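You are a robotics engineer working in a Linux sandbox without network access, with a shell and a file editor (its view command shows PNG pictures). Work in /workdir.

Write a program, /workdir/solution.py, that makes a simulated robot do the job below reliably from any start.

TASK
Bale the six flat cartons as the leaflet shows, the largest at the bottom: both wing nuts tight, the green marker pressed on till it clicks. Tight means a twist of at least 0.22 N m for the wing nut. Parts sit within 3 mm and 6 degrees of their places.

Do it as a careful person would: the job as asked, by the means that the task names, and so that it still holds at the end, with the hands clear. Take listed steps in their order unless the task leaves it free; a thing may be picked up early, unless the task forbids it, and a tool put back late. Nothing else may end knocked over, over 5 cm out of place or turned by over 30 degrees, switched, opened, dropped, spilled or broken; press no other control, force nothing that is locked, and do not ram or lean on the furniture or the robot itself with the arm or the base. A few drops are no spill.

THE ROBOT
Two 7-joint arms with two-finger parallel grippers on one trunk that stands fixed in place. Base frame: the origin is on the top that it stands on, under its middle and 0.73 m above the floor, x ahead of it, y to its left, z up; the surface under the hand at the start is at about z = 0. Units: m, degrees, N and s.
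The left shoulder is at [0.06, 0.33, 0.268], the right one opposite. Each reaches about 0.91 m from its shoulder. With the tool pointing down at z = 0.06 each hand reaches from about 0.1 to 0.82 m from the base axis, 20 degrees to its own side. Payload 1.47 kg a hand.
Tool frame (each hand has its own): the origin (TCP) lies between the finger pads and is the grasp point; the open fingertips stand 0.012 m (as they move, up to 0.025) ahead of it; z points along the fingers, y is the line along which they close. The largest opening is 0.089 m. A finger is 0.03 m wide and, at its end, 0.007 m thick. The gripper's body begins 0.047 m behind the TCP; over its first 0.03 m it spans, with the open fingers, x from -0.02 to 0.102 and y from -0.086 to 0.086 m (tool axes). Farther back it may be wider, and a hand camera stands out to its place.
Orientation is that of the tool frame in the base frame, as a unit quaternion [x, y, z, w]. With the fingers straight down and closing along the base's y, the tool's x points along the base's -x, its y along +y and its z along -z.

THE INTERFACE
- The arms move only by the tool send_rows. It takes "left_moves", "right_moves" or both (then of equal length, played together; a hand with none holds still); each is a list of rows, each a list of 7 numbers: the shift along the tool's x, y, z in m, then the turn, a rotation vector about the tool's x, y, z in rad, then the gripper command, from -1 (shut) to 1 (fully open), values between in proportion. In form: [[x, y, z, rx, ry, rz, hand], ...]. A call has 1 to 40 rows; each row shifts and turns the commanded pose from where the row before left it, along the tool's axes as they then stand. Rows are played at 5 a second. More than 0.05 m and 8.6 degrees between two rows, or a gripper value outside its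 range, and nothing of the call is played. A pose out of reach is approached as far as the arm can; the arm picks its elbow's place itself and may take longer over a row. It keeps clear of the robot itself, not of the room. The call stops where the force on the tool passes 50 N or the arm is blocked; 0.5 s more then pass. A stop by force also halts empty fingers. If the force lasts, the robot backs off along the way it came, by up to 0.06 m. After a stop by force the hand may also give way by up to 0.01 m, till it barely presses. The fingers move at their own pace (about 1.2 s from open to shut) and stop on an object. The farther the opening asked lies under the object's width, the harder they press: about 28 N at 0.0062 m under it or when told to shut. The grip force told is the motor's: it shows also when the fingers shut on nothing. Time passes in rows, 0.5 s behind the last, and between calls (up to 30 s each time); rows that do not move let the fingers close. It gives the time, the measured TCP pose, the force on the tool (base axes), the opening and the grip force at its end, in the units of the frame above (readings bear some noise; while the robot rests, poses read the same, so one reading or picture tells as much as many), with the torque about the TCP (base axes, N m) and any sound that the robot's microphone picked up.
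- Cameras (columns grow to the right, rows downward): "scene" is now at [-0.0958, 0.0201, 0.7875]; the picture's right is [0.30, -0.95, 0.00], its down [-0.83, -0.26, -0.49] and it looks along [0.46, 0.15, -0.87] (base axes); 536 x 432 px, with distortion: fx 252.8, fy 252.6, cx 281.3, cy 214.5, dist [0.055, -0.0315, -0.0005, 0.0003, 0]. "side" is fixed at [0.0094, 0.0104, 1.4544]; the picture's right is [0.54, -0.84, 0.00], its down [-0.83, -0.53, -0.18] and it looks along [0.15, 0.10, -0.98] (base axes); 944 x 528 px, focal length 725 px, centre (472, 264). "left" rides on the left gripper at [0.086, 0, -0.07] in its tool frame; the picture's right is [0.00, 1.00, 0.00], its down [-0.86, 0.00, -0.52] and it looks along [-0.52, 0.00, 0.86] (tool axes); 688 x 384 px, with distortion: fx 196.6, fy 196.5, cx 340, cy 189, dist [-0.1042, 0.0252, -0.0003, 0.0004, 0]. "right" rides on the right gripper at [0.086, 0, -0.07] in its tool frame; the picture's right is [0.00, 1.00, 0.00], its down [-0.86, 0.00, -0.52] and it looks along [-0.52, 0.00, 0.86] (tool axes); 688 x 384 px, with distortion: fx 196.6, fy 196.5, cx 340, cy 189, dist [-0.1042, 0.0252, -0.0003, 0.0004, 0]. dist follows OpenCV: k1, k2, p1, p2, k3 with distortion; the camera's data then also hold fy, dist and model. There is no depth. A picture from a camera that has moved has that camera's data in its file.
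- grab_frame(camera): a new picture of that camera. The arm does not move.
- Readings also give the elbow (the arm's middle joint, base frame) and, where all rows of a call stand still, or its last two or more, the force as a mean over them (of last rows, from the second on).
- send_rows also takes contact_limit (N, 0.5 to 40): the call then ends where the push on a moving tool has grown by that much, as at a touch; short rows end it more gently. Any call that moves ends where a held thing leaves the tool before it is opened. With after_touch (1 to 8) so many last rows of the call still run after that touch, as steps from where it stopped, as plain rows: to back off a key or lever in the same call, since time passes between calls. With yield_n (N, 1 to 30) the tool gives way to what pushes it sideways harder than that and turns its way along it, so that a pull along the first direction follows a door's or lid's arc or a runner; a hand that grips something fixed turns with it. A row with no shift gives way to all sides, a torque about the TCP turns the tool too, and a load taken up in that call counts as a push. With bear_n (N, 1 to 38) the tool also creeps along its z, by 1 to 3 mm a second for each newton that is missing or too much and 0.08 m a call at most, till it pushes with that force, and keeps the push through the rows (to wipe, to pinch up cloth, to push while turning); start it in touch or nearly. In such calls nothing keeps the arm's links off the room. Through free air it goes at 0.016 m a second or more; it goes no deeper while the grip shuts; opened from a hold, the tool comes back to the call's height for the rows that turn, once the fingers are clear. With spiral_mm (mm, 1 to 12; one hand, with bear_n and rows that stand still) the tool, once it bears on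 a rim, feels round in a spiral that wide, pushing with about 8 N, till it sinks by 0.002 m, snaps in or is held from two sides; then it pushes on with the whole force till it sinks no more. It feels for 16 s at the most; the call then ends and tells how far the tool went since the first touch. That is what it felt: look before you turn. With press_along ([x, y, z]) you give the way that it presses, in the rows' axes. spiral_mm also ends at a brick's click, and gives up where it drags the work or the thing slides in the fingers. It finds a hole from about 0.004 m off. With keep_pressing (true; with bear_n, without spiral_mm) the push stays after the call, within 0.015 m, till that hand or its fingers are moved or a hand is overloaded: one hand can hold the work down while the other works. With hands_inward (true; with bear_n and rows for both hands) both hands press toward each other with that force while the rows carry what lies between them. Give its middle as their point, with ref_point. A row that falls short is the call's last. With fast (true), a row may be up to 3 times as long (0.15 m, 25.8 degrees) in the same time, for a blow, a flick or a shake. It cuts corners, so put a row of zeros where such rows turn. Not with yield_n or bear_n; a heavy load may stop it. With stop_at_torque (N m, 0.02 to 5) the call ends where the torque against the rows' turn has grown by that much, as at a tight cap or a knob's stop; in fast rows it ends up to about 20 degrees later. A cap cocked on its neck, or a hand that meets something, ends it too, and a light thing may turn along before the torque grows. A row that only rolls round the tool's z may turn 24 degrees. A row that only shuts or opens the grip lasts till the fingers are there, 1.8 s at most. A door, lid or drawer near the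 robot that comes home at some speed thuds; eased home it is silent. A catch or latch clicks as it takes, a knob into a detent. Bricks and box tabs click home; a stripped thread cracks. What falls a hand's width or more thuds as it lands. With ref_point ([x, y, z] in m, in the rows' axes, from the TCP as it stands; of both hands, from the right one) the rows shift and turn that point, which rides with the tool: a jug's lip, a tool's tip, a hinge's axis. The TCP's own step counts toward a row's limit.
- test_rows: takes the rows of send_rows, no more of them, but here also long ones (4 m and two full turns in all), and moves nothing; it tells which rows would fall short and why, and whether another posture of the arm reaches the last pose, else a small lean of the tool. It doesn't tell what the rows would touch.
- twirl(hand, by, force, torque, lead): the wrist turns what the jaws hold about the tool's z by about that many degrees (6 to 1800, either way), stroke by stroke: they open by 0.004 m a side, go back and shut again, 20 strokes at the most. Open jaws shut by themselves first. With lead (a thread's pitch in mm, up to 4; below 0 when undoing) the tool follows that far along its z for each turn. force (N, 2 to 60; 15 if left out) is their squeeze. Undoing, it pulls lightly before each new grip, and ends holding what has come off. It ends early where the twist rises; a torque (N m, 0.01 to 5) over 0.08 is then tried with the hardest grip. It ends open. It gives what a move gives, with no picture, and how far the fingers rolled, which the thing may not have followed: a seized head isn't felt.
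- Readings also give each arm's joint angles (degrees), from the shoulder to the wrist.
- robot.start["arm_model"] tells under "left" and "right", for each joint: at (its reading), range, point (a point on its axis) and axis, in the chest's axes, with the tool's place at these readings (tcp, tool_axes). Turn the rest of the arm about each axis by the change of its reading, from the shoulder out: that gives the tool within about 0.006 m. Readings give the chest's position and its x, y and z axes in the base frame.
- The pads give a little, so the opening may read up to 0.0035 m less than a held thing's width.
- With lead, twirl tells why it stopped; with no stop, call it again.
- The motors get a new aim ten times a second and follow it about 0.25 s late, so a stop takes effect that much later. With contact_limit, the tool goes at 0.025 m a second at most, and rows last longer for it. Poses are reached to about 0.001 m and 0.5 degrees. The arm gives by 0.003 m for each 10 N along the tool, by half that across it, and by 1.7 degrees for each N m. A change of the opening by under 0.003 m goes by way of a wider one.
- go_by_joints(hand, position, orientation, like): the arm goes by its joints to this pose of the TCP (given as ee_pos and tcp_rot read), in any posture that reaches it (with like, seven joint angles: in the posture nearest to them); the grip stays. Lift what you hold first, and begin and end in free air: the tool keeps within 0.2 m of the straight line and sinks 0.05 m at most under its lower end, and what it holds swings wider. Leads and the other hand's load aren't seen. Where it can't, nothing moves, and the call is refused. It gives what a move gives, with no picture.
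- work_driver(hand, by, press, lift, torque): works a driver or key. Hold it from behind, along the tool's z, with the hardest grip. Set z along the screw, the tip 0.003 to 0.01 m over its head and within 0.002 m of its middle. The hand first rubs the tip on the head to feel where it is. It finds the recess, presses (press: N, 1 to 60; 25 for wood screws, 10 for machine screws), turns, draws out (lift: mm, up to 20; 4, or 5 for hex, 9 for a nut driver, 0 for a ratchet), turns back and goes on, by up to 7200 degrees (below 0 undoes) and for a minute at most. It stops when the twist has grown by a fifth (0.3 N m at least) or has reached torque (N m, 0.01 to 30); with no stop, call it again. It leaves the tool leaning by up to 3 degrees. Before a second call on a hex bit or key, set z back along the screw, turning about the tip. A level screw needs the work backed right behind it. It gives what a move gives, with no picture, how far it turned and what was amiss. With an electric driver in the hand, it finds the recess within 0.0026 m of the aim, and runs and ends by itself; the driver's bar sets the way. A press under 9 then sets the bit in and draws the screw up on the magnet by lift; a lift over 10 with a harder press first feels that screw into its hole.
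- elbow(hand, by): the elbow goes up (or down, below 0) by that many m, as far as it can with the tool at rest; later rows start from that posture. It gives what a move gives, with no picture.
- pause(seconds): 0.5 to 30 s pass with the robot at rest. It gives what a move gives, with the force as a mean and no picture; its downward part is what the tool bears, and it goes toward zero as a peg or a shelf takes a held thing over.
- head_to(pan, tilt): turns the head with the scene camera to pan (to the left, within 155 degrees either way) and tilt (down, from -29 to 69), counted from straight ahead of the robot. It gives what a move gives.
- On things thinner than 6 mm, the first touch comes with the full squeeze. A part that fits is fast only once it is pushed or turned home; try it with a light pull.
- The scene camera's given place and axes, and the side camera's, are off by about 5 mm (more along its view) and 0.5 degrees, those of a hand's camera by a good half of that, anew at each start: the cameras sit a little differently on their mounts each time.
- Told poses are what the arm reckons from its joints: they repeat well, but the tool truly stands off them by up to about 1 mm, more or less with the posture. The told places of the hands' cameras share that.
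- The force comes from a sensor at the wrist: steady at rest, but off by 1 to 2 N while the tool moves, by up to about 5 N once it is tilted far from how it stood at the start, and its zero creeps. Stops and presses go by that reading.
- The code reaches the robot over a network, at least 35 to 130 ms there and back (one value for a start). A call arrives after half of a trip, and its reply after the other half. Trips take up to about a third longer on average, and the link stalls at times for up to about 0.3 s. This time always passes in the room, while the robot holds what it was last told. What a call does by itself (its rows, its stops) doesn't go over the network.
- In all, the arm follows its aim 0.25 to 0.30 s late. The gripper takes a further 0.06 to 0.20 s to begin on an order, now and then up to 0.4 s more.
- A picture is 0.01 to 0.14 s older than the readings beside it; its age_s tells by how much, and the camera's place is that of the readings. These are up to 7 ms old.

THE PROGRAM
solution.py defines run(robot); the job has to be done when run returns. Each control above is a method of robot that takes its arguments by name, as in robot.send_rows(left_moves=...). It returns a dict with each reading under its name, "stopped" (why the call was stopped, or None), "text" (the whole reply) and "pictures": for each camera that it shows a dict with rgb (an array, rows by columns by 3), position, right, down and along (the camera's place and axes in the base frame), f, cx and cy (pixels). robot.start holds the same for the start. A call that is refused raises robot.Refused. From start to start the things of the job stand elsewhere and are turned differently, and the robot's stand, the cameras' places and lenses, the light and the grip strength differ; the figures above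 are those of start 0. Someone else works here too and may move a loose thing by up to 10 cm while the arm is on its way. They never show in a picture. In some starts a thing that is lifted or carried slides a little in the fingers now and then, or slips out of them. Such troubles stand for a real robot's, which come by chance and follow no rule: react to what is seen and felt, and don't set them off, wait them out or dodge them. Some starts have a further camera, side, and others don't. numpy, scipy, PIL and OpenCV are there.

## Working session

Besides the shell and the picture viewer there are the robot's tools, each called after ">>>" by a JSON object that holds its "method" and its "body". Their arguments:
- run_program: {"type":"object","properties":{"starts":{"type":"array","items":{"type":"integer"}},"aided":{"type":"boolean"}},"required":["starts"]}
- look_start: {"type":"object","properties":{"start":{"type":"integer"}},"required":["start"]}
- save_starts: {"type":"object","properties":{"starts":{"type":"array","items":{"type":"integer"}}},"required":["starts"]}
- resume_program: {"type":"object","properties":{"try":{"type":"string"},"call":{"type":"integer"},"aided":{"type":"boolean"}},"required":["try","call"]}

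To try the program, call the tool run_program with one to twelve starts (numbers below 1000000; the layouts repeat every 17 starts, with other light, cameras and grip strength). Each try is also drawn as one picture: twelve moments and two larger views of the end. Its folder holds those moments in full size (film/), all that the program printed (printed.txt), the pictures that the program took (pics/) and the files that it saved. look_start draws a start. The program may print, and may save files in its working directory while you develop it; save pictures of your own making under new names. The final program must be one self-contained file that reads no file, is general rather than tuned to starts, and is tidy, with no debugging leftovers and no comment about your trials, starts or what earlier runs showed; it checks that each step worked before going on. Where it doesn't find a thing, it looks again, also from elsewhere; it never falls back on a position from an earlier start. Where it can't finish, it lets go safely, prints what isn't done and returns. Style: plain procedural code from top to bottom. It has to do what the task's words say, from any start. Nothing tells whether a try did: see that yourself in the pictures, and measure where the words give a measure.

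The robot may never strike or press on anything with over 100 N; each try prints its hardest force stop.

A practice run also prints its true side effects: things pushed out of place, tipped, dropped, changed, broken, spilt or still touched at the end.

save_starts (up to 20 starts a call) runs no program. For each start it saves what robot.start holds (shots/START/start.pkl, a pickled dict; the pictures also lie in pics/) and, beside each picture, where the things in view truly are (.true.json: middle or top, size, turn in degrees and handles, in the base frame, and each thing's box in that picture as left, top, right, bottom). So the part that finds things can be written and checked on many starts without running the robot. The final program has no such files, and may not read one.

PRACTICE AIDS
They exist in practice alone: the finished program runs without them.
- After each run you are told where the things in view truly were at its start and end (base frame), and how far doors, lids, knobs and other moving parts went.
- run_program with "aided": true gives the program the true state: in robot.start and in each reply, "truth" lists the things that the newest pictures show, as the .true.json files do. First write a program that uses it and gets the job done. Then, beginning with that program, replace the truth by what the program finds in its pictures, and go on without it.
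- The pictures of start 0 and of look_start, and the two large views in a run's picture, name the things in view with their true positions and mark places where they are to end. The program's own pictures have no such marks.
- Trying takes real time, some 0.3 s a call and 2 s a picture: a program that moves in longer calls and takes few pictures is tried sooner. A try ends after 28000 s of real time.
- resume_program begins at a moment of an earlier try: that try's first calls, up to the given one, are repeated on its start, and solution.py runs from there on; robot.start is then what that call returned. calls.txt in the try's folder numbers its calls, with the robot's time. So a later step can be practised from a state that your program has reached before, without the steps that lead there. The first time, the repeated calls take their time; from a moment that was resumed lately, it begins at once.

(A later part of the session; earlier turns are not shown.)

```bash
cd /workdir && cat src/3_vision.py
```

```text
# ---------------------------------------------------------------- pictures

def look(hand):
    """A picture from a hand at rest."""
    note(bot.robot.pause(seconds=0.5))
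    return prepare(SimpleNamespace(hand=hand, place=measured(hand), opening=opening(hand),
                                   **bot.robot.grab_frame(camera=hand)['pictures'][hand]))


def prepare(view):
    """Add to a view its brightness and tint, as logarithms, and the pixels that the gripper leaves free."""
    red, green, blue = np.log(cv2.GaussianBlur(view.rgb.astype(np.float32), (0, 0), 0.8) + 5).transpose(2, 0, 1)
    view.light, view.tint, view.shades = (red + green + blue) / 3, np.dstack([red - green, blue - green]), {}
    view.free = np.pad(np.ones(np.subtract(red.shape, 4), np.float32), 2)
    for part in gripper_parts(view.opening)[:3]:
        blank(view, part @ axes_of(view.place).T + view.place[:3])
    return view


def blank(view, points):
    """Leave the outline of a convex thing out of a view."""
    cv2.fillConvexPoly(view.free, cv2.convexHull(project(view, points).round().astype(np.int32)), 0)


def camera_of(view):
    """The camera's place and axes, corrected for the way it sits on its mount."""
    axes = np.array([view.right, view.down, view.along], float).T
    mount = bot.mount[view.hand]
    origin = view.position + axes @ mount[:3] - bot.offset[view.hand] - bot.skew[view.hand]
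    return origin, axes @ Rotation.from_rotvec(mount[3:]).as_matrix()


def slopes(view, points):
    """The rays to points, as a camera without distortion would show them."""
    origin, axes = camera_of(view)
    local = (np.asarray(points, float) - origin) @ axes
    return np.clip(local[..., :2] / np.maximum(local[..., 2:], 1e-3), -2.5, 2.5)


def pixels_of(view, rays):
    x, y = rays[..., 0], rays[..., 1]
    k1, k2, p1, p2, k3 = getattr(view, 'dist', np.zeros(5))
    r2 = x * x + y * y
    gain = 1 + r2 * (k1 + r2 * (k2 + r2 * k3))
    x, y = x * gain + 2 * p1 * x * y + p2 * (r2 + 2 * x * x), y * gain + p1 * (r2 + 2 * y * y) + 2 * p2 * x * y
    return np.stack([view.f * x + view.cx, getattr(view, 'fy', view.f) * y + view.cy], -1)


def project(view, points):
    """The pixels (column, row) at which points show."""
    return pixels_of(view, slopes(view, points))


def sample(image, pixels):
    return ndimage.map_coordinates(image, [pixels[..., 1], pixels[..., 0]], order=1)


def grid(xs, ys):
    return np.stack(np.meshgrid(xs, ys, indexing='ij'), -1)


def balance(views):
    """Learn each camera's colour cast from the strip of table in front of the robot, leaving out anything blue."""
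    strip = at_level(grid(np.arange(0.07, 0.145, 0.005), np.arange(-0.24, 0.24, 0.005)).reshape(-1, 2), 0)
    for hand in HANDS:
        tints = []
        for view in views:
            pixels = project(view, strip)
            columns, rows = pixels[sample(view.free, pixels) > 0.99].astype(int).T
            tints += [view.tint[rows, columns]] if view.hand == hand else []
        tints = np.vstack(tints)
        bot.cast[hand] = np.median(tints[tints[:, 1] < tints[:, 0] + 0.15], 0)


def shade(view, colour):
    """How much each pixel looks like a colour: about 1 where it does, and about 0 on the table."""
    if colour not in view.shades:
        tint = view.tint - bot.cast[view.hand]
        if colour == 'hole':
            image = -view.light - 1.5 * (tint[..., 1] - tint[..., 0]).clip(0, 0.25)
        else:
            aim = np.array(TINTS[colour])
            share = tint @ aim / (aim @ aim)
            astray = np.linalg.norm(tint - share.clip(-1, 1.7)[..., None] * aim, axis=-1)
            image = share.clip(-0.5, 1.7 if colour == 'grey' else 1.2) * np.exp(-(astray / (0.07 + 0.3 * np.linalg.norm(aim))) ** 4)
            if colour == 'grey':
                image *= (view.light - np.median(view.light) + 1.1).clip(0, 0.4) / 0.4
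        view.shades[colour] = image.astype(np.float32)
    return view.shades[colour]


# ---------------------------------------------------------------- finding things

def disc(xy, radius, z):
    return at_level(xy[:2] + radius * heading(np.arange(0, 360, 15)).T, z)


def looks(kind, place, lift=0.0):
    """What shows of a thing: convex patches, as (points, colour, weight)."""
    def here(points):
        return at_level(place[:2] + turned(np.array(points)[:, :2], place[2]), np.array(points)[:, 2] + lift)

    if kind == 'hole':
        return [(disc(place, HOLE_RADIUS, BOARD_TOP), 'hole', 1)]
    if kind == 'leaflet':
        return [(here([(0.3 * k * LEAFLET_LEAN - SIZES[kind][0] / 2, side * LEAFLET_WIDTH / 2, 0.3 * k * LEAFLET_TOP)
                       for k in (0, 1) for side in (1, -1)]), 'grey', 1)]
    if kind == 'nut':
        wings = [here([(end * r, side * 0.002, z) for r, z in ((0.009, 0.014), (0.021, NUT_TOP)) for side in (1, -1)])
                 for end in (1, -1)]
        return [(disc(place, 0.004, HUB_TOP + lift), 'hole', 2), (disc(place, HUB_RADIUS, HUB_TOP + lift), 'grey', 1),
                *[(wing, 'grey', 1) for wing in wings]]
    length, width, foot, top = SIZES[kind]
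    if kind == 'post':
        foot, top = (foot, foot + 0.02) if lift else (BOARD_TOP, top)
    elif kind in CARTONS:
        foot = top - 0.02
    patches = [(body((length - 0.005 * (kind in CARTONS), width, foot + lift, top + lift), place), COLOURS[kind], 1)]
    if kind == 'bar':
        patches += [(disc(place[:2] + end * STUDS[1, 1] * heading(place[2]), 0.005, top + lift), 'blue', -1) for end in (1, -1)]
    if kind in CARTONS:
        patches += [(body((0.004, 0.02, top, top), place + np.r_[end * (length / 2 - 0.005) * heading(place[2]), 0]),
                     COLOURS[kind], 4) for end in (1, -1)]
    return patches


def contrast(views, patches):
    """How well the outlines of patches lie on edges of their colours in the views: summed, and per pixel."""
    total, count = 0.0, 10.0
    for view in views:
        for points, colour, weight in patches:
            hull = cv2.convexHull(slopes(view, points).astype(np.float32))[:, 0]
            hull = np.vstack([hull, hull[:1]])
            along = np.r_[0, np.linalg.norm(np.diff(hull, axis=0), axis=1).cumsum()]
            ticks = np.linspace(0, along[-1], int(np.clip(along[-1] * view.f, 16, 400)))
            rim = pixels_of(view, np.c_[np.interp(ticks, along, hull[:, 0]), np.interp(ticks, along, hull[:, 1])])
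            rim, step = (rim[1:] + rim[:-1]) / 2, np.diff(rim, axis=0)
            length = np.linalg.norm(step, axis=1) + 1e-9
            inward = 1.2 * step[:, ::-1] * [-1, 1] / length[:, None]
            inner, outer = sample(shade(view, colour), np.array([rim + inward, rim - inward]))
            seen = length * (sample(view.free, rim) > 0.99)
            total, count = total + weight * seen @ (inner - outer), count + seen.sum()
    return total, total / count


def settle(views, kind, place, span, lift=0.0, turn=True):
    """Shift and turn a thing till its outline fits the views best. Returns its place and the contrast there."""
    def score(trial):
        return contrast(views, looks(kind, trial, lift))[0]

    degrees = {'nut': 4000, 'marker': 0, 'post': 0, 'hole': 0}.get(kind, 400) * turn
    moves = np.array([[1, 0, 0], [0, 1, 0], [1, 1, 0], [1, -1, 0], [0, 0, degrees]][:5 if degrees else 4])
    ticks = np.linspace(-span, span, 2 * int(span / 0.002) + 1)
    for _ in range(2 if degrees else 1):
        place = max((place + [x, y, 0] for x in ticks for y in ticks), key=score)
        if degrees:
            place = max((place + [0, 0, yaw] for yaw in degrees * np.linspace(-0.0225, 0.0225, 31)), key=score)
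        for step in (0.002, 0.001, 0.0005, 0.00025):
            for _ in range(8):
                last, place = place, max([place, *(place + step * np.vstack([moves, -moves]))], key=score)
                if place is last:
                    break
    return place, contrast(views, looks(kind, place, lift))[1]


def from_above(views, colour, cells, z):
    """A colour's shade on a level, from all the views that show it, the steepest counting most."""
    total, weights = 0.0, 1e-6
    for view in views:
        pixels = project(view, at_level(cells, z))
        aside = np.linalg.norm(cells - view.position[:2], axis=-1) / (view.position[2] - z)
        weight = sample(view.free, pixels) * np.exp(-(aside / 0.6) ** 2)
        total, weights = total + weight * sample(shade(view, colour), pixels), weights + weight
    return (total / weights).astype(np.float32)


def overlap(kind, offsets, yaw, margin=0.006):
    """Which offsets between two things of a kind would make them overlap."""
    return inside(offsets, yaw, 2 * np.array(SIZES[kind][:2]), margin)


def taken_by(names, cells):
    """Which places lie within any of the named obstacles."""
    return np.any([inside(cells - [x, y], yaw, (length, width), 0.008)
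                   for name in names for x, y, yaw, length, width, _ in job.blocks.get(name, [])], 0)


def occupied(kind, cells):
    """Which places cannot hold a waiting thing of this kind, since something else is there."""
    return taken_by(['wall', 'robot', 'board', 'bare'] + ['leaflet'] * (kind != 'leaflet')
                    + ['holder', 'rack', ('bar', 0)] * (kind == 'nut'), cells)


def candidates(views, kind, cells, count):
    """The places on the open table where it looks most as if a thing of this kind were there."""
    size = {'nut': (2 * HUB_RADIUS, 2 * HUB_RADIUS, 0, HUB_TOP)}.get(kind, SIZES[kind])
    image = from_above(views, COLOURS[kind], cells, size[3])
    ticks = CELL * np.arange(-int(max(size[:2]) / 2 / CELL) - 12, int(max(size[:2]) / 2 / CELL) + 13)
    yaws = [0] if size[0] == size[1] else np.arange(-90, 90, 3) if kind == 'bar' else np.arange(-21, 22, 1.5)
    scores = []
    for yaw in yaws:
        core, around = inside(grid(ticks, ticks), yaw, size), inside(grid(ticks, ticks), yaw, size, 0.012)
        scores.append(cv2.filter2D(image, -1, core / core.sum() - (around & ~core) / (around & ~core).sum(),
                                   borderType=cv2.BORDER_CONSTANT))
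    score, found = np.max(scores, 0), []
    score[occupied(kind, cells)] = -1
    for _ in range(count):
        at = np.unravel_index(score.argmax(), score.shape)
        found.append(np.r_[cells[at], yaws[np.argmax([each[at] for each in scores])]])
        score[overlap(kind, cells - cells[at], found[-1][2])] = -1
    return found


def find(views, kind, around=None):
    """The places of the things of a kind that the views show, the plainest first."""
    if around is not None:
        cells = around[:2] + grid(*[np.arange(-0.17, 0.17, CELL)] * 2)
    elif kind == 'leaflet':
        cells = job.board[:2] + grid(np.arange(0.06, BENCH_BEHIND - 0.14, CELL), np.arange(-1.1, 0.4, CELL))
    else:
        cells = grid(np.arange(0, 0.75, CELL), np.arange(-0.55, 0.55, CELL))
    count, least = WANTED[kind]
    fits = [settle(views, kind, place, 0.008) for place in candidates(views, kind, cells, 2 * count + 2)]
    found = []
    for place, score in sorted(fits, key=lambda fit: -fit[1]):
        doubled = any(overlap(kind, place[:2] - other[:2], other[2], 0.15 if kind == 'leaflet' else 0.006) for other in found)
        if score > least and not doubled and not occupied(kind, place[:2]):
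            found.append(place)
    return found[:count]


def carton_end(view, corner, outward, across):
    """How far the end of a carton's upper edge lies beyond a point. The edge shows as a strip with dark flutes."""
    along = np.arange(-0.06, 0.06, 0.0005)
    pixels = project(view, corner + grid(along, np.array([-9, -8, -2, -1, 0, 1, 2, 8, 9]) / 1000) @ [outward, across])
    shown = sample(view.free, pixels).min(1) > 0.99
    if not shown.any():
        return 0.0
    along, pixels = along[shown], pixels[shown]
    colours = np.array([sample(image, pixels) for image in (view.light / 2, view.tint[..., 0], view.tint[..., 1])])
    strip, flanks = colours[..., 2:7], [side.mean(-1, keepdims=True) for side in (colours[..., :2], colours[..., 7:])]
    stands_out = np.min([np.linalg.norm(strip - flank, axis=0).mean(-1) for flank in flanks], 0)
    darker = (np.minimum(*flanks) - strip)[0].max(-1).clip(0)
    stops = -ndimage.gaussian_filter1d(10 * darker + stands_out, 2, order=1)
    goes_on = np.cumsum((stands_out - 0.1).clip(0)[::-1])[::-1] / 10
    return along[np.argmax(stops - goes_on - 4 * np.abs(along))] + CARTON_CORNER


def locate(kind, view, place):
    """Where a thing that was last seen at a place is now, by a close view; None if it is not there."""
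    seen, score = settle([view], kind, place, 0.012)
    if score < 1.2 * WANTED[kind][1]:
        return None
    if kind in CARTONS:
        length, _, _, top = SIZES[kind]
        outward, across, _ = axes_of(spot(seen, 0, view.place[3] + wrap(seen[2] - view.place[3], 180))).T
        seen = seen + outward * carton_end(view, at_level(seen[:2], top) + outward * length / 2, outward, across)
    return seen


def slid_aside(hand):
    """How far the held carton has slid along its length, toward the camera."""
    view = look(hand)
    outward, across, along = axes_of(view.place).T
    return carton_end(view, view.place[:3] + CARTON_END * outward - 0.001 * along, outward, across)


def held(kind, view, drop):
    """How far the middle of the held part lies from the TCP, along the fingers' faces."""
    middle = view.place[:3] + axes_of(view.place) @ bot.load[view.hand].mean(0)
    seen, score = settle([view], kind, np.r_[middle[:2], view.place[3]], 0.01, view.place[2] - drop - SIZES[kind][2])
    return ((seen if score > WANTED[kind][1] else middle)[:2] - view.place[:2]) @ heading(view.place[3])


def off_centre(kind, level, view):
    """How far the top carton lies off the board's middle: across, and along at either of its flaps."""
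    def edge(side, along):
        outward = np.arange(-0.015, 0.011 if kind == 'large' else 0.03, 0.00025)
        cells = grid(outward + np.abs(side) @ CARTONS[kind] / 2, along + np.linspace(-0.02, 0.02, 21)) @ [side, np.abs(side[::-1])]
        profile = sample(image, project(view, at_level(on_board(cells), level + FLAP_TOP))).mean(1)
        return outward[ndimage.gaussian_filter1d(profile, 5, order=1).argmin()]

    image = shade(view, COLOURS[kind]) + view.light * (kind == 'large')  # in shadow, the board has the tint of kraft
    return np.array([edge(np.array(side), along) - edge(-np.array(side), along) for side, along in EDGES]) / 2


def fit_mount(hand, views):
    """Work out from the board's holes how the camera sits on the hand. Returns the board's place, as this hand sees it."""
    sightings = []
    for view in views:
        for hole in HOLES:
            place, score = settle([view], 'hole', np.r_[on_board(hole), 0], 0.012)
            if score > 0.12:
                sightings.append((view, hole, project(view, at_level(place[:2], BOARD_TOP))))

    def misses(values):
        bot.mount[hand] = values[:6]
        return np.concatenate([values[:6] / np.repeat([0.015, 0.04], 3)] + [
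            project(view, at_level(values[6:8] + turned(hole, values[8]), BOARD_TOP)) - pixel for view, hole, pixel in sightings])

    result = least_squares(misses, np.r_[np.zeros(6), job.board], x_scale=[0.001] * 8 + [0.1], loss='cauchy', f_scale=0.7)
    if np.sum(np.linalg.norm(misses(result.x)[6:].reshape(-1, 2), axis=1) < 1.2) < 8:
        raise Trouble('the holes of the board cannot be made out')
    return result.x[6:]


# ---------------------------------------------------------------- finding a part that has fallen

def without_lookalikes(view, kind):
    """Leave out of a view the things in their places that have the colour of this kind of part."""
    names = {'post': ['posts'], 'nut': ['studs', 'pin', 'nuts']}.get(kind, []) + [(kind, index) for index in range(WANTED[kind][0])]
    for name in names:
        for x, y, yaw, length, width, top in job.blocks.get(name, []):
            blank(view, body((length + 0.005, width + 0.005, ground(np.array([x, y])), top), np.array([x, y, yaw])))
    if kind in ('nut', 'marker'):  # the rim of the medium cartons is grey with a green stripe
        (inner_x, inner_y), (x, y) = np.array(CARTONS['small']) / 2, np.array(CARTONS['medium']) / 2 + 0.002
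        for xs, ys in (((inner_x, x), (-y, y)), ((-x, x), (inner_y, y))):
            strip = box_points(xs, ys, (BOARD_TOP + 2 * CARTON_THICK, BOARD_TOP + 4 * CARTON_THICK))
            for side in (1, -1):
                blank(view, at_level(on_board(side * strip[:, :2]), strip[:, 2]))
    return view


def blobs(views, kind, count):
    """The places on any level where a patch of a part's colour stands out most."""
    cells = grid(np.arange(-0.03, 0.75, CELL), np.arange(-0.55, 0.75, CELL))
    level = ground(cells) + 0.01
    image = from_above(views, COLOURS[kind], cells, level).clip(0, 1)
    size = SIZES[kind][1] / CELL
    score = cv2.GaussianBlur(image, (0, 0), 0.4 * size) - cv2.GaussianBlur(image, (0, 0), 1.5 * size)
    score[taken_by(['wall', 'robot', 'leaflet', 'bare'], cells)] = -1
    found = []
    for _ in range(count):
        at = np.unravel_index(score.argmax(), score.shape)
        found.append(np.r_[cells[at], level[at]])
        score[np.linalg.norm(cells - cells[at], axis=-1) < 0.04] = -1
    return found


def pieces_of(kind):
    """Points round each convex piece of a part, about its middle, with z along its axis."""
    length, width, foot, top = SIZES[kind]
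    if kind == 'nut':
        wing = np.array([(out, side, up - top / 2) for out, up in WING for side in (0.0015, -0.0015)])
        return [body((width, width, -top / 2, HUB_TOP - top / 2), np.zeros(3)), wing, wing * [-1, 1, 1]]
    return [body((length, width, (foot - top) / 2, (top - foot) / 2), np.zeros(3))]


def points_of(kind, middle, axes):
    return np.vstack(pieces_of(kind)) @ axes.T + middle


def covered(view, image, pieces):
    """The sum of an image within the outline of some convex pieces, for each of many poses."""
    sums = []
    for outlines in zip(*[(project(view, piece) * 16).astype(np.int32) for piece in pieces]):
        left, top, width, height = cv2.boundingRect(np.vstack(outlines).clip(0) // 16)
        window = image[top:top + height + 1, left:left + width + 1]
        mask = np.zeros(window.shape, np.uint8)
        for outline in outlines if window.size else []:
            cv2.fillConvexPoly(mask, cv2.convexHull(outline) - (16 * left, 16 * top), 1, shift=4)
        sums.append(window[mask > 0].sum())
    return np.array(sums)


def pose_of(views, kind, near):
    """The middle and the axes of a part that lies in any way near a point, and the share of it that shows in its colour."""
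    pieces, random, count = pieces_of(kind), np.random.default_rng(0), 150
    size = np.linalg.norm(np.vstack(pieces), axis=1).max()
    holes = {'nut': [(-1, -NUT_TOP / 2), (1, HUB_TOP - NUT_TOP / 2)], 'marker': [(-1, -MARKER_TOP / 2)]}.get(kind, [])
    colours, darks, scales = [], [], [view.f / np.linalg.norm(view.position - near) for view in views]
    for view, scale in zip(views, scales):
        colour = (255 * shade(view, COLOURS[kind]).clip(0, 1)).astype(np.uint8)
        around = cv2.medianBlur(colour, int(2 * SIZES[kind][1] * scale) * 2 + 1)
        colours.append((cv2.subtract(colour, around) / 255 - 0.3) * view.free)
        dark = (cv2.blur(view.light, (int(0.02 * scale) | 1,) * 2) - view.light).clip(0, 0.6) / 0.6 - 0.4
        darks.append(cv2.blur(dark * view.free, (int(0.005 * scale) | 1,) * 2) * (0.009 * scale) ** 2)

    def score(middles, axes):
        total = 0.0
        for view, colour, dark in zip(views, colours, darks):
            total += covered(view, colour, [piece @ axes.transpose(0, 2, 1) + middles[:, None] for piece in pieces])
            for side, up in holes:
                facing = side * (axes[:, :, 2] * (view.position - middles)).sum(1) > 0
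                total += facing * sample(dark, project(view, middles + up * axes[:, :, 2]))
        return total

    cells = near[:2] + grid(*[np.arange(-0.06, 0.061, 0.003)] * 2).reshape(-1, 2)
    cells = np.vstack([at_level(cells, z) for z in np.arange(0.005, 0.11, 0.004)])
    patch = sum(sample(cv2.GaussianBlur(colour, (0, 0), 0.006 * scale), project(view, cells))
                for view, colour, scale in zip(views, colours, scales)) / len(views)
    middles = np.tile(cells[np.argmax(patch - 2 * np.linalg.norm(cells - near, axis=1))], (count, 1))
    tilts = random.choice([0] if kind == 'bar' else [0, 90, 90, 180], count)
    axes = Rotation.from_euler('zxz', np.c_[random.normal(0, 15, count), tilts, random.uniform(0, 360, count)], degrees=True).as_matrix()
    scores = score(middles, axes)
    for span, steps, keep in ((0.25 * size, 25, 40), (0.1 * size, 40, 12), (0.0015, 60, 4), (0.0005, 60, 1)):
        for _ in range(steps):
            shifts, turns = random.normal(0, span, (2, len(scores), 3)) * random.random((2, len(scores), 3))
            new_middles, new_axes = middles + shifts, Rotation.from_rotvec(turns / size).as_matrix() @ axes
            new = score(new_middles, new_axes)
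            better = new > scores
            middles[better], axes[better], scores[better] = new_middles[better], new_axes[better], new[better]
        best = np.argsort(-scores)[:keep]
        middles, axes, scores = middles[best], axes[best], scores[best]
    area = sum(covered(view, view.free / 2 + 0.5, [(piece @ axes[0].T + middles)[None] for piece in pieces])[0] for view in views)
    return middles[0], axes[0], scores[0] / max(area, 1)
```

```bash
cd /workdir && cat src/5_rescue.py; cat dev/t16.py; cat dev/x10.py; cat dev/mk.sh; cat dev/wrap.py
```

```text
# ---------------------------------------------------------------- getting a fallen part back

def close_views(kind, point):
    """Pictures of a point from three sides."""
    views = []
    for wrist in (70, 180, 290):
        places = {hand: within_reach(hand, point, high=0.66) for hand in HANDS}
        lowest = point[2] + (0.18 if kind == 'bar' else 0.115)
        options = [Option(hand, [spot(xy, lowest + higher, bearing(hand, xy) + wrist + aside)], OPEN,
                          cost=5 * higher + 0.003 * abs(aside) + 8 * np.linalg.norm(xy - point[:2]))
                   for hand, xy in places.items() for higher in (0, 0.04, 0.08, 0.13, 0.19) for aside in (0, 30, -30)]
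        with suppress(Trouble):
            views.append(without_lookalikes(look(approach(options).hand), kind))
    return views


def leads(kind, hint):
    """Points where a missing part may be: the hinted one, then whatever pictures from high up suggest."""
    if hint is not None:
        yield hint
    views = []
    for shift in SHIFTS:
        views += [without_lookalikes(view, kind) for view in table_views(shift)]
        fits = [pose_of(views[-5:], kind, point) for point in blobs(views, kind, 6)]
        yield from [middle for middle, _, share in sorted(fits, key=lambda fit: -fit[2])[:3] if share > SHOWN / 3]


def track_down(kind, hint):
    """The middle and the axes of a missing part."""
    for point in leads(kind, hint):
        views = close_views(kind, point)
        if len(views) > 1:
            middle, axes, share = pose_of(views, kind, point)
            points = points_of(kind, middle, axes)
            if share > SHOWN and -0.004 < points[:, 2].min() < ground(points[:, :2], (*LEVELS, 'rack')).max() + 0.012:
                return middle, axes
    raise Trouble(f'the {NAMES[kind]} was not found')


def pinches(kind, axes):
    """The ways to pinch a part that lies with these axes."""
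    length, width, foot, top = SIZES[kind]
    lengthwise, across, up = axes.T
    if kind == 'bar':
        return [Pinch(across, width, along * lengthwise) for along in (0.02, -0.02, 0.035, -0.035)]
    level = np.r_[heading(yaw_of(up) + 90), 0]
    if kind == 'nut':
        ways = [Pinch(across, width, -0.005 * up), Pinch(up, top - 0.001, np.zeros(3))]
        ways += [Pinch(across, 0.004, 0.005 * up + out * lengthwise, (0, -10, 10)) for out in (0.025, -0.025)]
        # On its side, it is pinched between its upper wing and its hub, over the lower wing.
        upper = level * np.sign(level @ lengthwise * lengthwise[2])
        return ways + [Pinch(level, 0.032, 0.0055 * upper, (0, -8, 8), (0.004,))] * int(abs(up[2]) < 0.4)
    sides = heading(np.arange(0, 180, 15)).T @ [level, np.cross(up, level)]
    return ([Pinch(side, width, along * up) for side in sides for along in ((0.025, -0.025, 0.012, -0.012) if kind == 'post' else (0,))]
            + [Pinch(up, top - foot, np.zeros(3))])


def righting(kind, load, axis, width):
    """The lean of the hand that sets a held part down most nearly upright, and the tilt that is left."""
    gripper, best = np.vstack(gripper_parts(width)), (0.0, 180.0)
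    axis = axis * np.sign(axis[0] - axis[2]) if kind == 'post' else axis
    wanted = np.degrees(np.arctan2(axis[0], -axis[2]))
    for lean in sorted(np.clip([wanted, *range(-30, 71, 5)], -30, 70), key=lambda lean: abs(wrap(lean - wanted))):
        up = axes_of(spot((0, 0), 0, 0, (0, lean)))[2]
        if (gripper @ up).min() > (load @ up).min() + (0.001 if kind == 'post' else -0.008):
            return lean, np.degrees(np.arccos(np.clip(axis @ up, -1, 1)))
    return best


def rescuing_options(kind, middle, axes, random):
    """The ways to take a part however it lies; those that can then stand it up cost least."""
    points = points_of(kind, middle, axes)
    underside = max(points[:, 2].min(), ground(middle[:2]))
    options = []
    for closing, width, offset, leans, bites in pinches(kind, axes):
        point, fingers = middle + offset, np.vstack(gripper_parts(width + 0.014)[:2])
        for across, lean, bite in product((closing, -closing), leans, bites) if abs(closing[2]) < 0.55 else []:
            tool = Rotation.from_euler('ZXY', [yaw_of(across) - 90, np.degrees(np.arcsin(across[2])), lean], degrees=True).as_matrix() @ DOWN
            grasp = spot_of(point - tool @ [-0.015 * lean / 30, 0, tip_reach(width)] - [0, 0, bite], tool)
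            grasp[2] = max(grasp[2], underside + 0.0008 - (fingers @ tool[2]).min())
            depth = tip_reach(width) - (point - grasp[:3]) @ tool[:, 2]
            _, tilt = righting(kind, (points - grasp[:3]) @ tool, axes[:, 2] @ tool, width)
            cost = (int(tilt > TOPPLE[kind]) + int(tilt > 105) + 0.005 * tilt + 0.004 * abs(lean) + 0.5 * abs(across[2])
                    + 60 * max(0.008 - depth, 0) + 0.7 * (width < 0.01) + 0.3 * random.random())
            options += [Option(hand, [shifted(grasp, [0, 0, 0.06]), grasp], min(width + 0.014, OPEN), cost=cost)
                        for hand in HANDS if depth > 0.002]
    return [option for option in options if merit(option) > -np.inf]


def set_down(hand, lean):
    """Set the held part on a free spot of the table beside the board. Returns the point where it was left."""
    cells = on_board(grid(np.arange(-0.08, 0.31, 0.03), np.arange(-0.38, -0.19, 0.03)).reshape(-1, 2))
    rooms = np.array([min(clearance([spot(xy, 0, 0)], np.zeros((1, 3)), ['table']), 0.09) for xy in cells])
    load = bot.load[hand] @ axes_of(spot((0, 0), 0, 0, lean)).T
    downs = [(spot(cells[index] - turned(load.mean(0)[:2], yaw), 0.001 - load[:, 2].min(), yaw, lean), rooms[index])
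             for index in np.argsort(-rooms)[:30] for yaw in EVERY_WAY]
    _, down = approach([Option(hand, [shifted(down, [0, 0, 0.03]), down], min(opening(hand) + 0.018, OPEN), ['table'],
                               np.linalg.norm(down[:2] - bot.aim[hand][:2]) - 10 * room) for down, room in downs]).spots
    feel(hand, shifted(down, [0, 0, -0.02]), 2)
    left_at = down[:3] + axes_of(down) @ bot.load[hand].mean(0)
    let_go(hand)
    rise(hand, 0.14)
    return left_at


def stand_up(kind, middle, axes, options):
    """Take a fallen part and set it down on the open table, as nearly upright as the hand can turn it."""
    hand, (hover, grasp), width = approach(options)[:3]
    move(hand, shifted(grasp, [0, 0, 0.035]))
    if feel(hand, grasp, 4) and measured(hand)[2] > grasp[2] + 0.003:
        raise Trouble(f'the fingers do not get down beside the {NAMES[kind]}')
    grip(hand, 0)
    if not max(width - 0.029, 0.002) < opening(hand) < width - 0.007:
        grip(hand, width)
        raise Trouble(f'the {NAMES[kind]} is not between the fingers')
    bot.load[hand] = (points_of(kind, middle, axes) - grasp[:3]) @ axes_of(grasp)
    lean, _ = righting(kind, bot.load[hand], axes[:, 2] @ axes_of(grasp), opening(hand))
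    rise(hand, hover[2], step=0.01)
    return set_down(hand, (0, lean))


def push_clear(kind, middle, axes, random):
    """Push a part that the fingers cannot get round toward open space. Returns where it was left."""
    points = points_of(kind, middle, axes)
    outline, options = at_level(points[:, :2], middle[2]) @ DOWN, []
    for way in heading(np.arange(0, 360, 20)).T:
        rooms = [min(clearance([spot(far * way, 0, 0)], outline, below=0), 0.03) for far in (0.01, 0.02, 0.03, 0.04)]
        cramp = max(0.24 - min(radius_of(hand, middle[:2] + 0.04 * way) for hand in HANDS), 0)
        for level in np.linspace(points[:, 2].min(), points[:, 2].max() - 0.005, 5) if min(rooms[1:]) > 0 else []:
            behind = middle[:2] + way * (((points - middle)[points[:, 2] > level + 0.002, :2] @ way).min() - 0.003)
            options += [Option(hand, [shifted(start, by) for by in ([0, 0, 0.04], [0], 0.02 * way, 0.043 * way)], 0,
                               cost=0.01 * np.hypot(*start[4:]) + 40 * cramp + 30 * (level - sum(rooms)) + 0.5 * random.random())
                        for start in pushing_spots(behind, level, -way) for hand in HANDS]
    hand, (_, start, _, end) = approach(options)[:2]
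    if feel(hand, start, 3) and measured(hand)[2] > max(start[2] + 0.003, points[:, 2].max() + tip_reach(0) - 0.005):
        raise Trouble(f'the fingers do not get down beside the {NAMES[kind]}')
    feel(hand, at_height(end, bot.aim[hand][2]), 6)
    left_at = middle + (bot.aim[hand] - start)[:3]
    rise(hand, 0.14)
    return left_at


def free_hands():
    """Set down what a hand still holds, and get it clear. Returns the point where a part was left, if any."""
    hand, left_at = bot.busy, None
    try:
        if hand in bot.load and opening(hand) > 0.002:
            rise(hand, bot.aim[hand][2] + 0.04, step=0.01)
            left_at = set_down(hand, bot.aim[hand][4:])
    except Trouble:
        if opening(hand) > 0.002:
            feel(hand, at_height(bot.aim[hand], 0.02), 3)
    bot.load.clear()
    grip(hand, min(opening(hand) + 0.01, OPEN))
    rise(hand, 0.16)
    return left_at


def rescue(kind, hint, seat, awkward):
    """Find a part that has gone astray and get it to stand where it can be taken like any other.

    An awkward one is moved at least once. If it turns out to stand at its seat already, returns its yaw there.
    """
    random, misses = np.random.default_rng(int(bot.reading['clock'])), 0
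    for attempt in range(TRIES):
        middle, axes = track_down(kind, hint)
        length, width, foot, top = SIZES[kind]
        upright, level = (abs(axes[2, 2]) if kind == 'post' else axes[2, 2]) > 0.985, middle[2] - (top - foot) / 2
        place = np.r_[middle[:2], yaw_of(axes[:, 0]) * (length != width)]
        if upright and seat is not None and np.linalg.norm(np.r_[middle[:2], level] - seat) < 0.005:
            return place[2]
        if upright and level < 0.007 and not awkward and max(map(merit, taking_options(kind, -1, place))) > 0:
            remember(kind, [place] + job.loose[kind])
            return None
        options = rescuing_options(kind, middle, axes, random) if misses % 3 < 2 else []
        try:
            hint = stand_up(kind, middle, axes, options) if options else push_clear(kind, middle, axes, random)
            awkward, misses = False, 0
        except Trouble as trouble:
            print(f'Trying again: {trouble}.')
            left_at, misses = free_hands(), misses + 1
            hint = None if isinstance(trouble, Slipped) else middle if left_at is None else left_at
    raise Trouble(f'the {NAMES[kind]} could not be stood up again')


# ---------------------------------------------------------------- the job

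def with_part(kind, step, *arguments, seat=None):
    """Do a step that fits one part, and do it anew if the part slips away or does not go on."""
    for attempt in range(6):
        try:
            result = step(*arguments)
            break
        except Trouble as trouble:
            print(f'Trying again: {trouble}.')
        hint, awkward = free_hands(), len(job.loose[kind]) == job.left[kind]
        if kind in CARTONS:
            search(kind)
            if len(job.loose[kind]) < job.left[kind]:
                raise Trouble(f'a {NAMES[kind]} is not in the rack')
            continue
        if awkward:
            hint = at_level(job.loose[kind][0][:2], 0.01)
            remember(kind, job.loose[kind][1:])
        result = rescue(kind, hint, seat, awkward)
        if result is not None:
            break
    else:
        raise Trouble(f'the {NAMES[kind]} could not be fitted')
    job.left[kind] -= 1
    return result


def bale():
    get_ready()
    for hole in sorted(on_board(HOLES), key=lambda hole: radius_of('left', hole)):
        with_part('post', set_post, hole, seat=at_level(hole, POST_FOOT))
        job.blocks['posts'].append(block(hole, 0, (0.014, 0.014), POST_TOP))
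    for count, kind in enumerate(['large', 'large', 'medium', 'medium', 'small', 'small']):
        level = BOARD_TOP + count * CARTON_THICK
        with_part(kind, lay_carton, kind, level)
        job.blocks['pile'].append(block(job.board, job.board[2], CARTONS[kind], level + CARTON_THICK))
        square_carton(kind, level)
    with_part('bar', set_bar, seat=at_level(job.board[:2], STACK_TOP))
    job.blocks['bar'] = [block(job.board, job.board[2] + 90, BAR_SIZE, BAR_TOP)]
    job.blocks['pin'] = [block(job.board, 0, (0.008, 0.008), STACK_TOP + PIN_TOP)]
    nuts = []
    for stud in on_board(STUDS):
        yaw = with_part('nut', set_nut, stud, seat=at_level(stud, THREAD_START))
        job.blocks['nuts'].append(block(stud, 0, (WING_SPAN, WING_SPAN), BAR_TOP + NUT_TOP + 0.004))
        nuts.append(run_down(bot.busy, stud, yaw))
    for nut in (nuts[1], nuts[0], nuts[1]):
        tighten(nut)
    job.tight = True
    with_part('marker', set_marker)


def run(robot):
    bot.robot, bot.reading, bot.busy = robot, robot.start, HANDS[0]
    for hand in HANDS:
        bot.offset[hand], bot.skew[hand], bot.mount[hand] = np.zeros(3), np.zeros(3), np.zeros(6)
        bot.aim[hand], bot.width[hand] = measured(hand), opening(hand)
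    job.left = {kind: WANTED[kind][0] for kind in ('post', *CARTONS, 'bar', 'nut', 'marker')}
    job.blocks = {name: [] for name in ('holder', 'rack', 'posts', 'pile', 'nuts', 'bare')}
    job.blocks['table'] = [block((0, 0), 0, (3, 3), 0)]
    job.blocks['robot'] = ([block(xy, 0, (0.09, 0.09), 0.3) for xy in (*SHOULDER.values(), (0, 0))]
                           + [block(xy, 0, (0.11, 0.11), 0.015) for xy in SHOULDER.values()])
    try:
        bale()
        print('The bale is done.')
    except (Trouble, robot.Refused) as trouble:
        undone = [f'fit {count} x {NAMES[kind]}' for kind, count in job.left.items() if count] + ['tighten the nuts'] * (not job.tight)
        print(f'Stopped: {trouble}. Not done: {", ".join(undone)}.')
    try:
        if bot.load or bot.aim[bot.busy][2] < 0.15:
            free_hands()
        for hand in HANDS:
            park(hand)
    except (Trouble, robot.Refused) as trouble:
        print(f'The hands stay where they are: {trouble}.')
import sys,glob,pickle,numpy as np
for run in sys.argv[1:]:
    print('==',run)
    last=None
    for f in sorted(glob.glob(f'runs/{run}/v/*.pkl')):
        d=pickle.load(open(f,'rb'))
        if d['board'] is None: continue
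        B=np.array([0.265 if d['board'][0]<0.29 else 0.315, round(d['board'][1]*20)/20])
        ts=[t for t in d['truth'] if 'flat carton' in t['name'] and np.linalg.norm(np.array(t['centre'][:2])-B)<0.1 and t['centre'][2]<0.07]
        ts.sort(key=lambda t:t['centre'][2])
        s=' '.join('%d:(%+d,%+d,%+d)'%(round((t['centre'][2]-0.0235)/0.0068),*np.round((np.array(t['centre'][:2])-B)*1000),(t['yaw']+180)%180-90) for t in ts)
        if ts and ('square' in f or s!=last): print(d['call'],f.split('/')[-1][:22].ljust(22),s)
        if ts: last=s
FAULTS = iter([(5, 0.005, None), (-6, 0.003, 0.004), (0, 0.010, 0), (6, 0, 0), (0, 0, 0.007), (-6, 0.006, -0.006)])
_taking = taking_options
def taking_options(kind, index, place):
    th, dz, dx = DEV.fault
    short, long = CARTONS[kind]
    if dx is None: dx = -(short - 0.001) * np.tan(np.radians(th))
    out = []
    for o in _taking(kind, index, place):
        g = shifted(o.spots[1], [*(-dx * heading(o.spots[1][3])), dz, 0, 0, th])
        out.append(o._replace(spots=[shifted(g, [0, 0, 0.07]), g]))
    return out
def bale():
    global LEANS
    restore_state(STATE)
    for count, kind in enumerate(['large', 'large', 'medium', 'medium', 'small', 'small']):
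        level = BOARD_TOP + count * CARTON_THICK
        DEV.fault = next(FAULTS); LEANS = ((DEV.fault[0], 0),); L('fault', DEV.fault)
        with_part(kind, lay_carton, kind, level)
        job.blocks['pile'].append(block(job.board, job.board[2], CARTONS[kind], level + CARTON_THICK))
        square_carton(kind, level)
#!/bin/bash
# mk.sh checkpoint.pkl|- extra.py ... : dev build with a STATE constant and experiments
cd /workdir; ck=$1; shift
{ if [ "$ck" != - ]; then echo "STATE = '$(base64 -w0 $ck)'"; fi; cat "$@"; } > /tmp/extra.py
bash dev/build.sh dev /tmp/extra.py


# ================= DEV WRAPPER (not part of the final program) =================
import pickle, functools, traceback, time, os
np.set_printoptions(precision=4, suppress=True, linewidth=220)
DEV = SimpleNamespace(log=open('log.txt', 'w'), truth=[], n=0, tag='x', calls=0, stack=[], events=[])
def L(*a):
    print(f"{DEV.calls:4d} {bot.reading['clock'] if bot.reading else 0:7.1f}", '  ' * len(DEV.stack), *a, file=DEV.log, flush=True)
TNAMES = {'post': 'guide post', 'bar': 'press bar', 'nut': 'wing nut', 'marker': 'bale marker', 'large': 'large flat', 'medium': 'medium flat', 'small': 'small flat', 'leaflet': 'leaflet'}
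def T(kind, truth=None):
    return [t for t in (DEV.truth if truth is None else truth) if TNAMES[kind] in t['name']]
def nearest(kind, p):
    ts = T(kind)
    return min(ts, key=lambda t: np.linalg.norm(np.array(t['centre'][:len(p)]) - p)) if ts else None
def brief(t):
    return t and (t['centre'], t['yaw'], t['tilt'])
def measured_of(r, h):
    old = bot.reading; bot.reading = r; m = measured(h)[3:].round().astype(int).tolist(); bot.reading = old; return m
class Spy:
    def __init__(self, robot): self.r = robot; self.Refused = robot.Refused; self.start = robot.start if 'left_ee_pos' in robot.start else robot.pause(seconds=0.5)
    def __getattr__(self, name):
        def call(**kw):
            r = getattr(self.r, name)(**kw); DEV.calls += 1
            t = r.get('truth')
            if t is not None: DEV.truth = t['things'] if isinstance(t, dict) else t
            if name == 'test_rows' and 'every row is in reach' not in r['text']: L('TEST', r['text'][:160].replace('\n', ' '))
            if name in ('send_rows', 'go_by_joints', 'elbow'):
                h = kw.get('hand') or ('left' if 'left_moves' in kw else 'right')
                opt = {k: v for k, v in kw.items() if not k.endswith('moves') and name == 'send_rows'}
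                heard = [l for l in r['text'].split('\n') if l.startswith('heard')]
                L('.', h[0], len(kw.get(h + '_moves', [])), opt or (name if name != 'send_rows' else ''), r[h + '_ee_pos'], 'a', measured_of(r, h), 'w', r[h + '_opening'], 'F', r[h + '_contact_force'], 'Mz', r[h + '_moment'][2], 'J', np.round(r[h + '_joint angles']).astype(int).tolist(), (r['stopped'] or '')[:75].replace('stopped in ', '').replace('the force on the tool changed', 'TOUCH'), heard or '')
                short = [l for l in r['text'].split('\n') if 'short' in l]
                if short: L('SHORT', short); DEV.events.append((DEV.calls, short[0][:200]))
                if heard or (r['stopped'] and not any(k in r['stopped'] for k in ('changed by', 'torque grew', 'it sank'))):
                    DEV.events.append((DEV.calls, '/'.join(DEV.stack[1:3]), (r['stopped'] or '').split(':')[1][:30] if r['stopped'] else '', *heard))
            return r
        return call
def traced(name, show=True):
    f = globals()[name]
    @functools.wraps(f)
    def g(*a, **k):
        args = ' '.join(str(x) for x in a if isinstance(x, (str, float, int, tuple)) or (isinstance(x, np.ndarray) and x.size < 7))
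        L('>', name, args); DEV.stack.append(name + ':' + ''.join(x for x in a if isinstance(x, str)))
        try:
            r = f(*a, **k)
        except Exception as e:
            DEV.stack.pop(); L('!', name, repr(e)); raise
        DEV.stack.pop()
        if show and r is not None: L('<', name, r)
        return r
    globals()[name] = g
_look = look
def look(hand):
    v = _look(hand); DEV.n += 1
    tag = DEV.stack[-1].replace(':', '_') if DEV.stack else 'x'
    d = {k: x for k, x in vars(v).items() if k not in ('light', 'tint', 'free', 'shades')}; d.update(truth=DEV.truth, mount=bot.mount[hand].copy(), offset=bot.offset[hand].copy(), skew=bot.skew[hand].copy(), cast=dict(bot.cast), board=job.board, opening=opening(hand), stack=list(DEV.stack), call=DEV.calls)
    d['rgb'] = cv2.imencode('.png', v.rgb)[1]
    os.makedirs('v', exist_ok=True); pickle.dump(d, open(f'v/{DEV.n:03d}_{tag}.pkl', 'wb')); v.truth = DEV.truth
    L('look', DEV.n, tag)
    return v
def tplace(t): return np.array([*t['centre'][:2], t['yaw']])
def event(*a): DEV.events.append((DEV.calls, *a)); L('EVENT', *a)
def versus(kind, p, truth=None):
    ts = T(kind, truth)
    if not ts: return None
    d = min((p - tplace(t) for t in ts), key=lambda d: np.hypot(*d[:2]))
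    return np.r_[d[:2] * 1000, wrap(d[2], 180) * (kind not in ('post', 'marker'))].round(1)
_locate, _held, _off, _stock, _approach = locate, held, off_centre, take_stock, approach
def locate(kind, view, place):
    r = _locate(kind, view, place); e = None if r is None else versus(kind, r)
    L('truth', brief(nearest(kind, place[:2])), 'score %.2f' % settle([view], kind, place, 0.012)[1], 'err', e)
    if r is None: event('not at place', kind, place[:2].round(3).tolist(), brief(nearest(kind, place[:2])))
    elif e is not None and np.hypot(*e[:2]) > (8 if kind in CARTONS else 4): event('locate err', kind, e.tolist())
    return r
def held(kind, view, drop):
    t = nearest(kind, view.place[:3])
    if t: L('truth held', brief(t), np.r_[turned(np.array(t['centre'][:2]) - view.place[:2], -view.place[3]), t['foot_top_z'][0] - view.place[2] + drop] * 1000, round(wrap(t['yaw'] - view.place[3], 180), 1))
    return _held(kind, view, drop)
def off_centre(kind, level, view):
    ts = [t for t in T(kind) if np.linalg.norm(tplace(t)[:2] - job.board[:2]) < 0.12]
    if ts: t = max(ts, key=lambda t: t['centre'][2]); L('truth', brief(t), (tplace(t)[:2] - job.board[:2].round(2) - [0.005 * np.sign(job.board[0] - job.board[0].round(2)), 0]) * 1000)
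    return _off(kind, level, view)
def take_stock(table, rack):
    _stock(table, rack); truth = [t for v in table + rack for t in v.truth]
    L('board', job.board, 'offsets', {h: bot.offset[h] + bot.skew[h] for h in HANDS}, 'leaflets', [b[:3] for b in job.blocks.get('leaflet', [])[::6]], brief((T('leaflet', truth) or [None])[0]))
    for kind in job.left:
        es = [versus(kind, p, truth) for p in job.loose[kind]]; L('stock', kind, job.loose[kind], es)
        if len(es) < job.left[kind] or any(e is not None and np.hypot(*e[:2]) > (30 if kind in CARTONS else 8) for e in es): event('stock', kind, [None if e is None else e.tolist() for e in es])
_slid = slid_aside
def slid_aside(hand):
    r = _slid(hand); p = measured(hand); k = [s.split(':')[1] for s in DEV.stack if s.startswith('lay_carton')][0]; t = nearest(k, p[:3])
    if t:
        true = (t['centre'] - p[:3]) @ axes_of(p)[:, 0] + CARTONS[k][1] / 2 - CARTON_END; L('truth', brief(t), 'aside %.4f' % true)
        if abs(true - r) > 0.003: event('slid_aside err', k, round(true, 4), round(r, 4))
    return r
def approach(options):
    o = _approach(options); L('chose', o.hand, o.spots[-1], o.width, 'room %.4f' % clearance(o.spots, hand_points(o.hand, o.width), o.skip), 'strain %.2f' % max(strain(o.hand, p) for p in o.spots))
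    return o
_pose_of = pose_of
def pose_of(views, kind, near):
    t0 = time.process_time(); m, A, s = _pose_of(views, kind, near)
    ts = T(kind, [t for v in views for t in v.truth]); t = min(ts, key=lambda t: np.linalg.norm(t['centre'] - m)) if ts else None
    L('pose_of', kind, 'near', np.round(near, 3), '->', m, 'tilt %.0f axis %.0f xyaw %.0f share %.2f' % (np.degrees(np.arccos(np.clip(A[2, 2], -1, 1))), yaw_of(A[:, 2]), yaw_of(A[:, 0]), s), 'truth', brief(t), t and ((m - t['centre']) * 1000).round(1), '%.1fs' % (time.process_time() - t0))
    return m, A, s
for _n in ('calibrate', 'set_post', 'lay_carton', 'land', 'take_anew', 'slid_aside', 'square_carton', 'push_edge', 'set_bar', 'set_nut', 'run_down', 'tighten', 'set_marker', 'take', 'fit', 'locate', 'held', 'off_centre', 'search', 'rescue', 'track_down', 'close_views', 'stand_up', 'push_clear', 'set_down', 'free_hands', 'bale'):
    if _n in globals(): traced(_n, _n not in ('close_views', 'track_down'))
_with_part = with_part
def checkpoint(tag):
    os.makedirs('ck', exist_ok=True)
    pickle.dump(({k: v for k, v in vars(bot).items() if k not in ('robot', 'reading')}, vars(job)), open(f'ck/{DEV.calls:04d}_{tag}.pkl', 'wb'))
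def with_part(kind, *a, **k):
    checkpoint(kind); return _with_part(kind, *a, **k)
def restore_state(text):
    import base64
    b, j = pickle.loads(base64.b64decode(text)); fresh = dict(job.blocks); vars(bot).update(b); vars(job).update(j)
    job.blocks = {**fresh, **job.blocks}; job.blocks.pop('bale', None)
_run = run
def run(robot):
    try:
        _run(Spy(robot))
    except Exception as e:
        print(traceback.format_exc(), file=DEV.log, flush=True); print('EXC', repr(e)[:200], DEV.calls)
    print('calls', DEV.calls, 'cpu %.0f' % time.process_time(), 'events', DEV.events)
```

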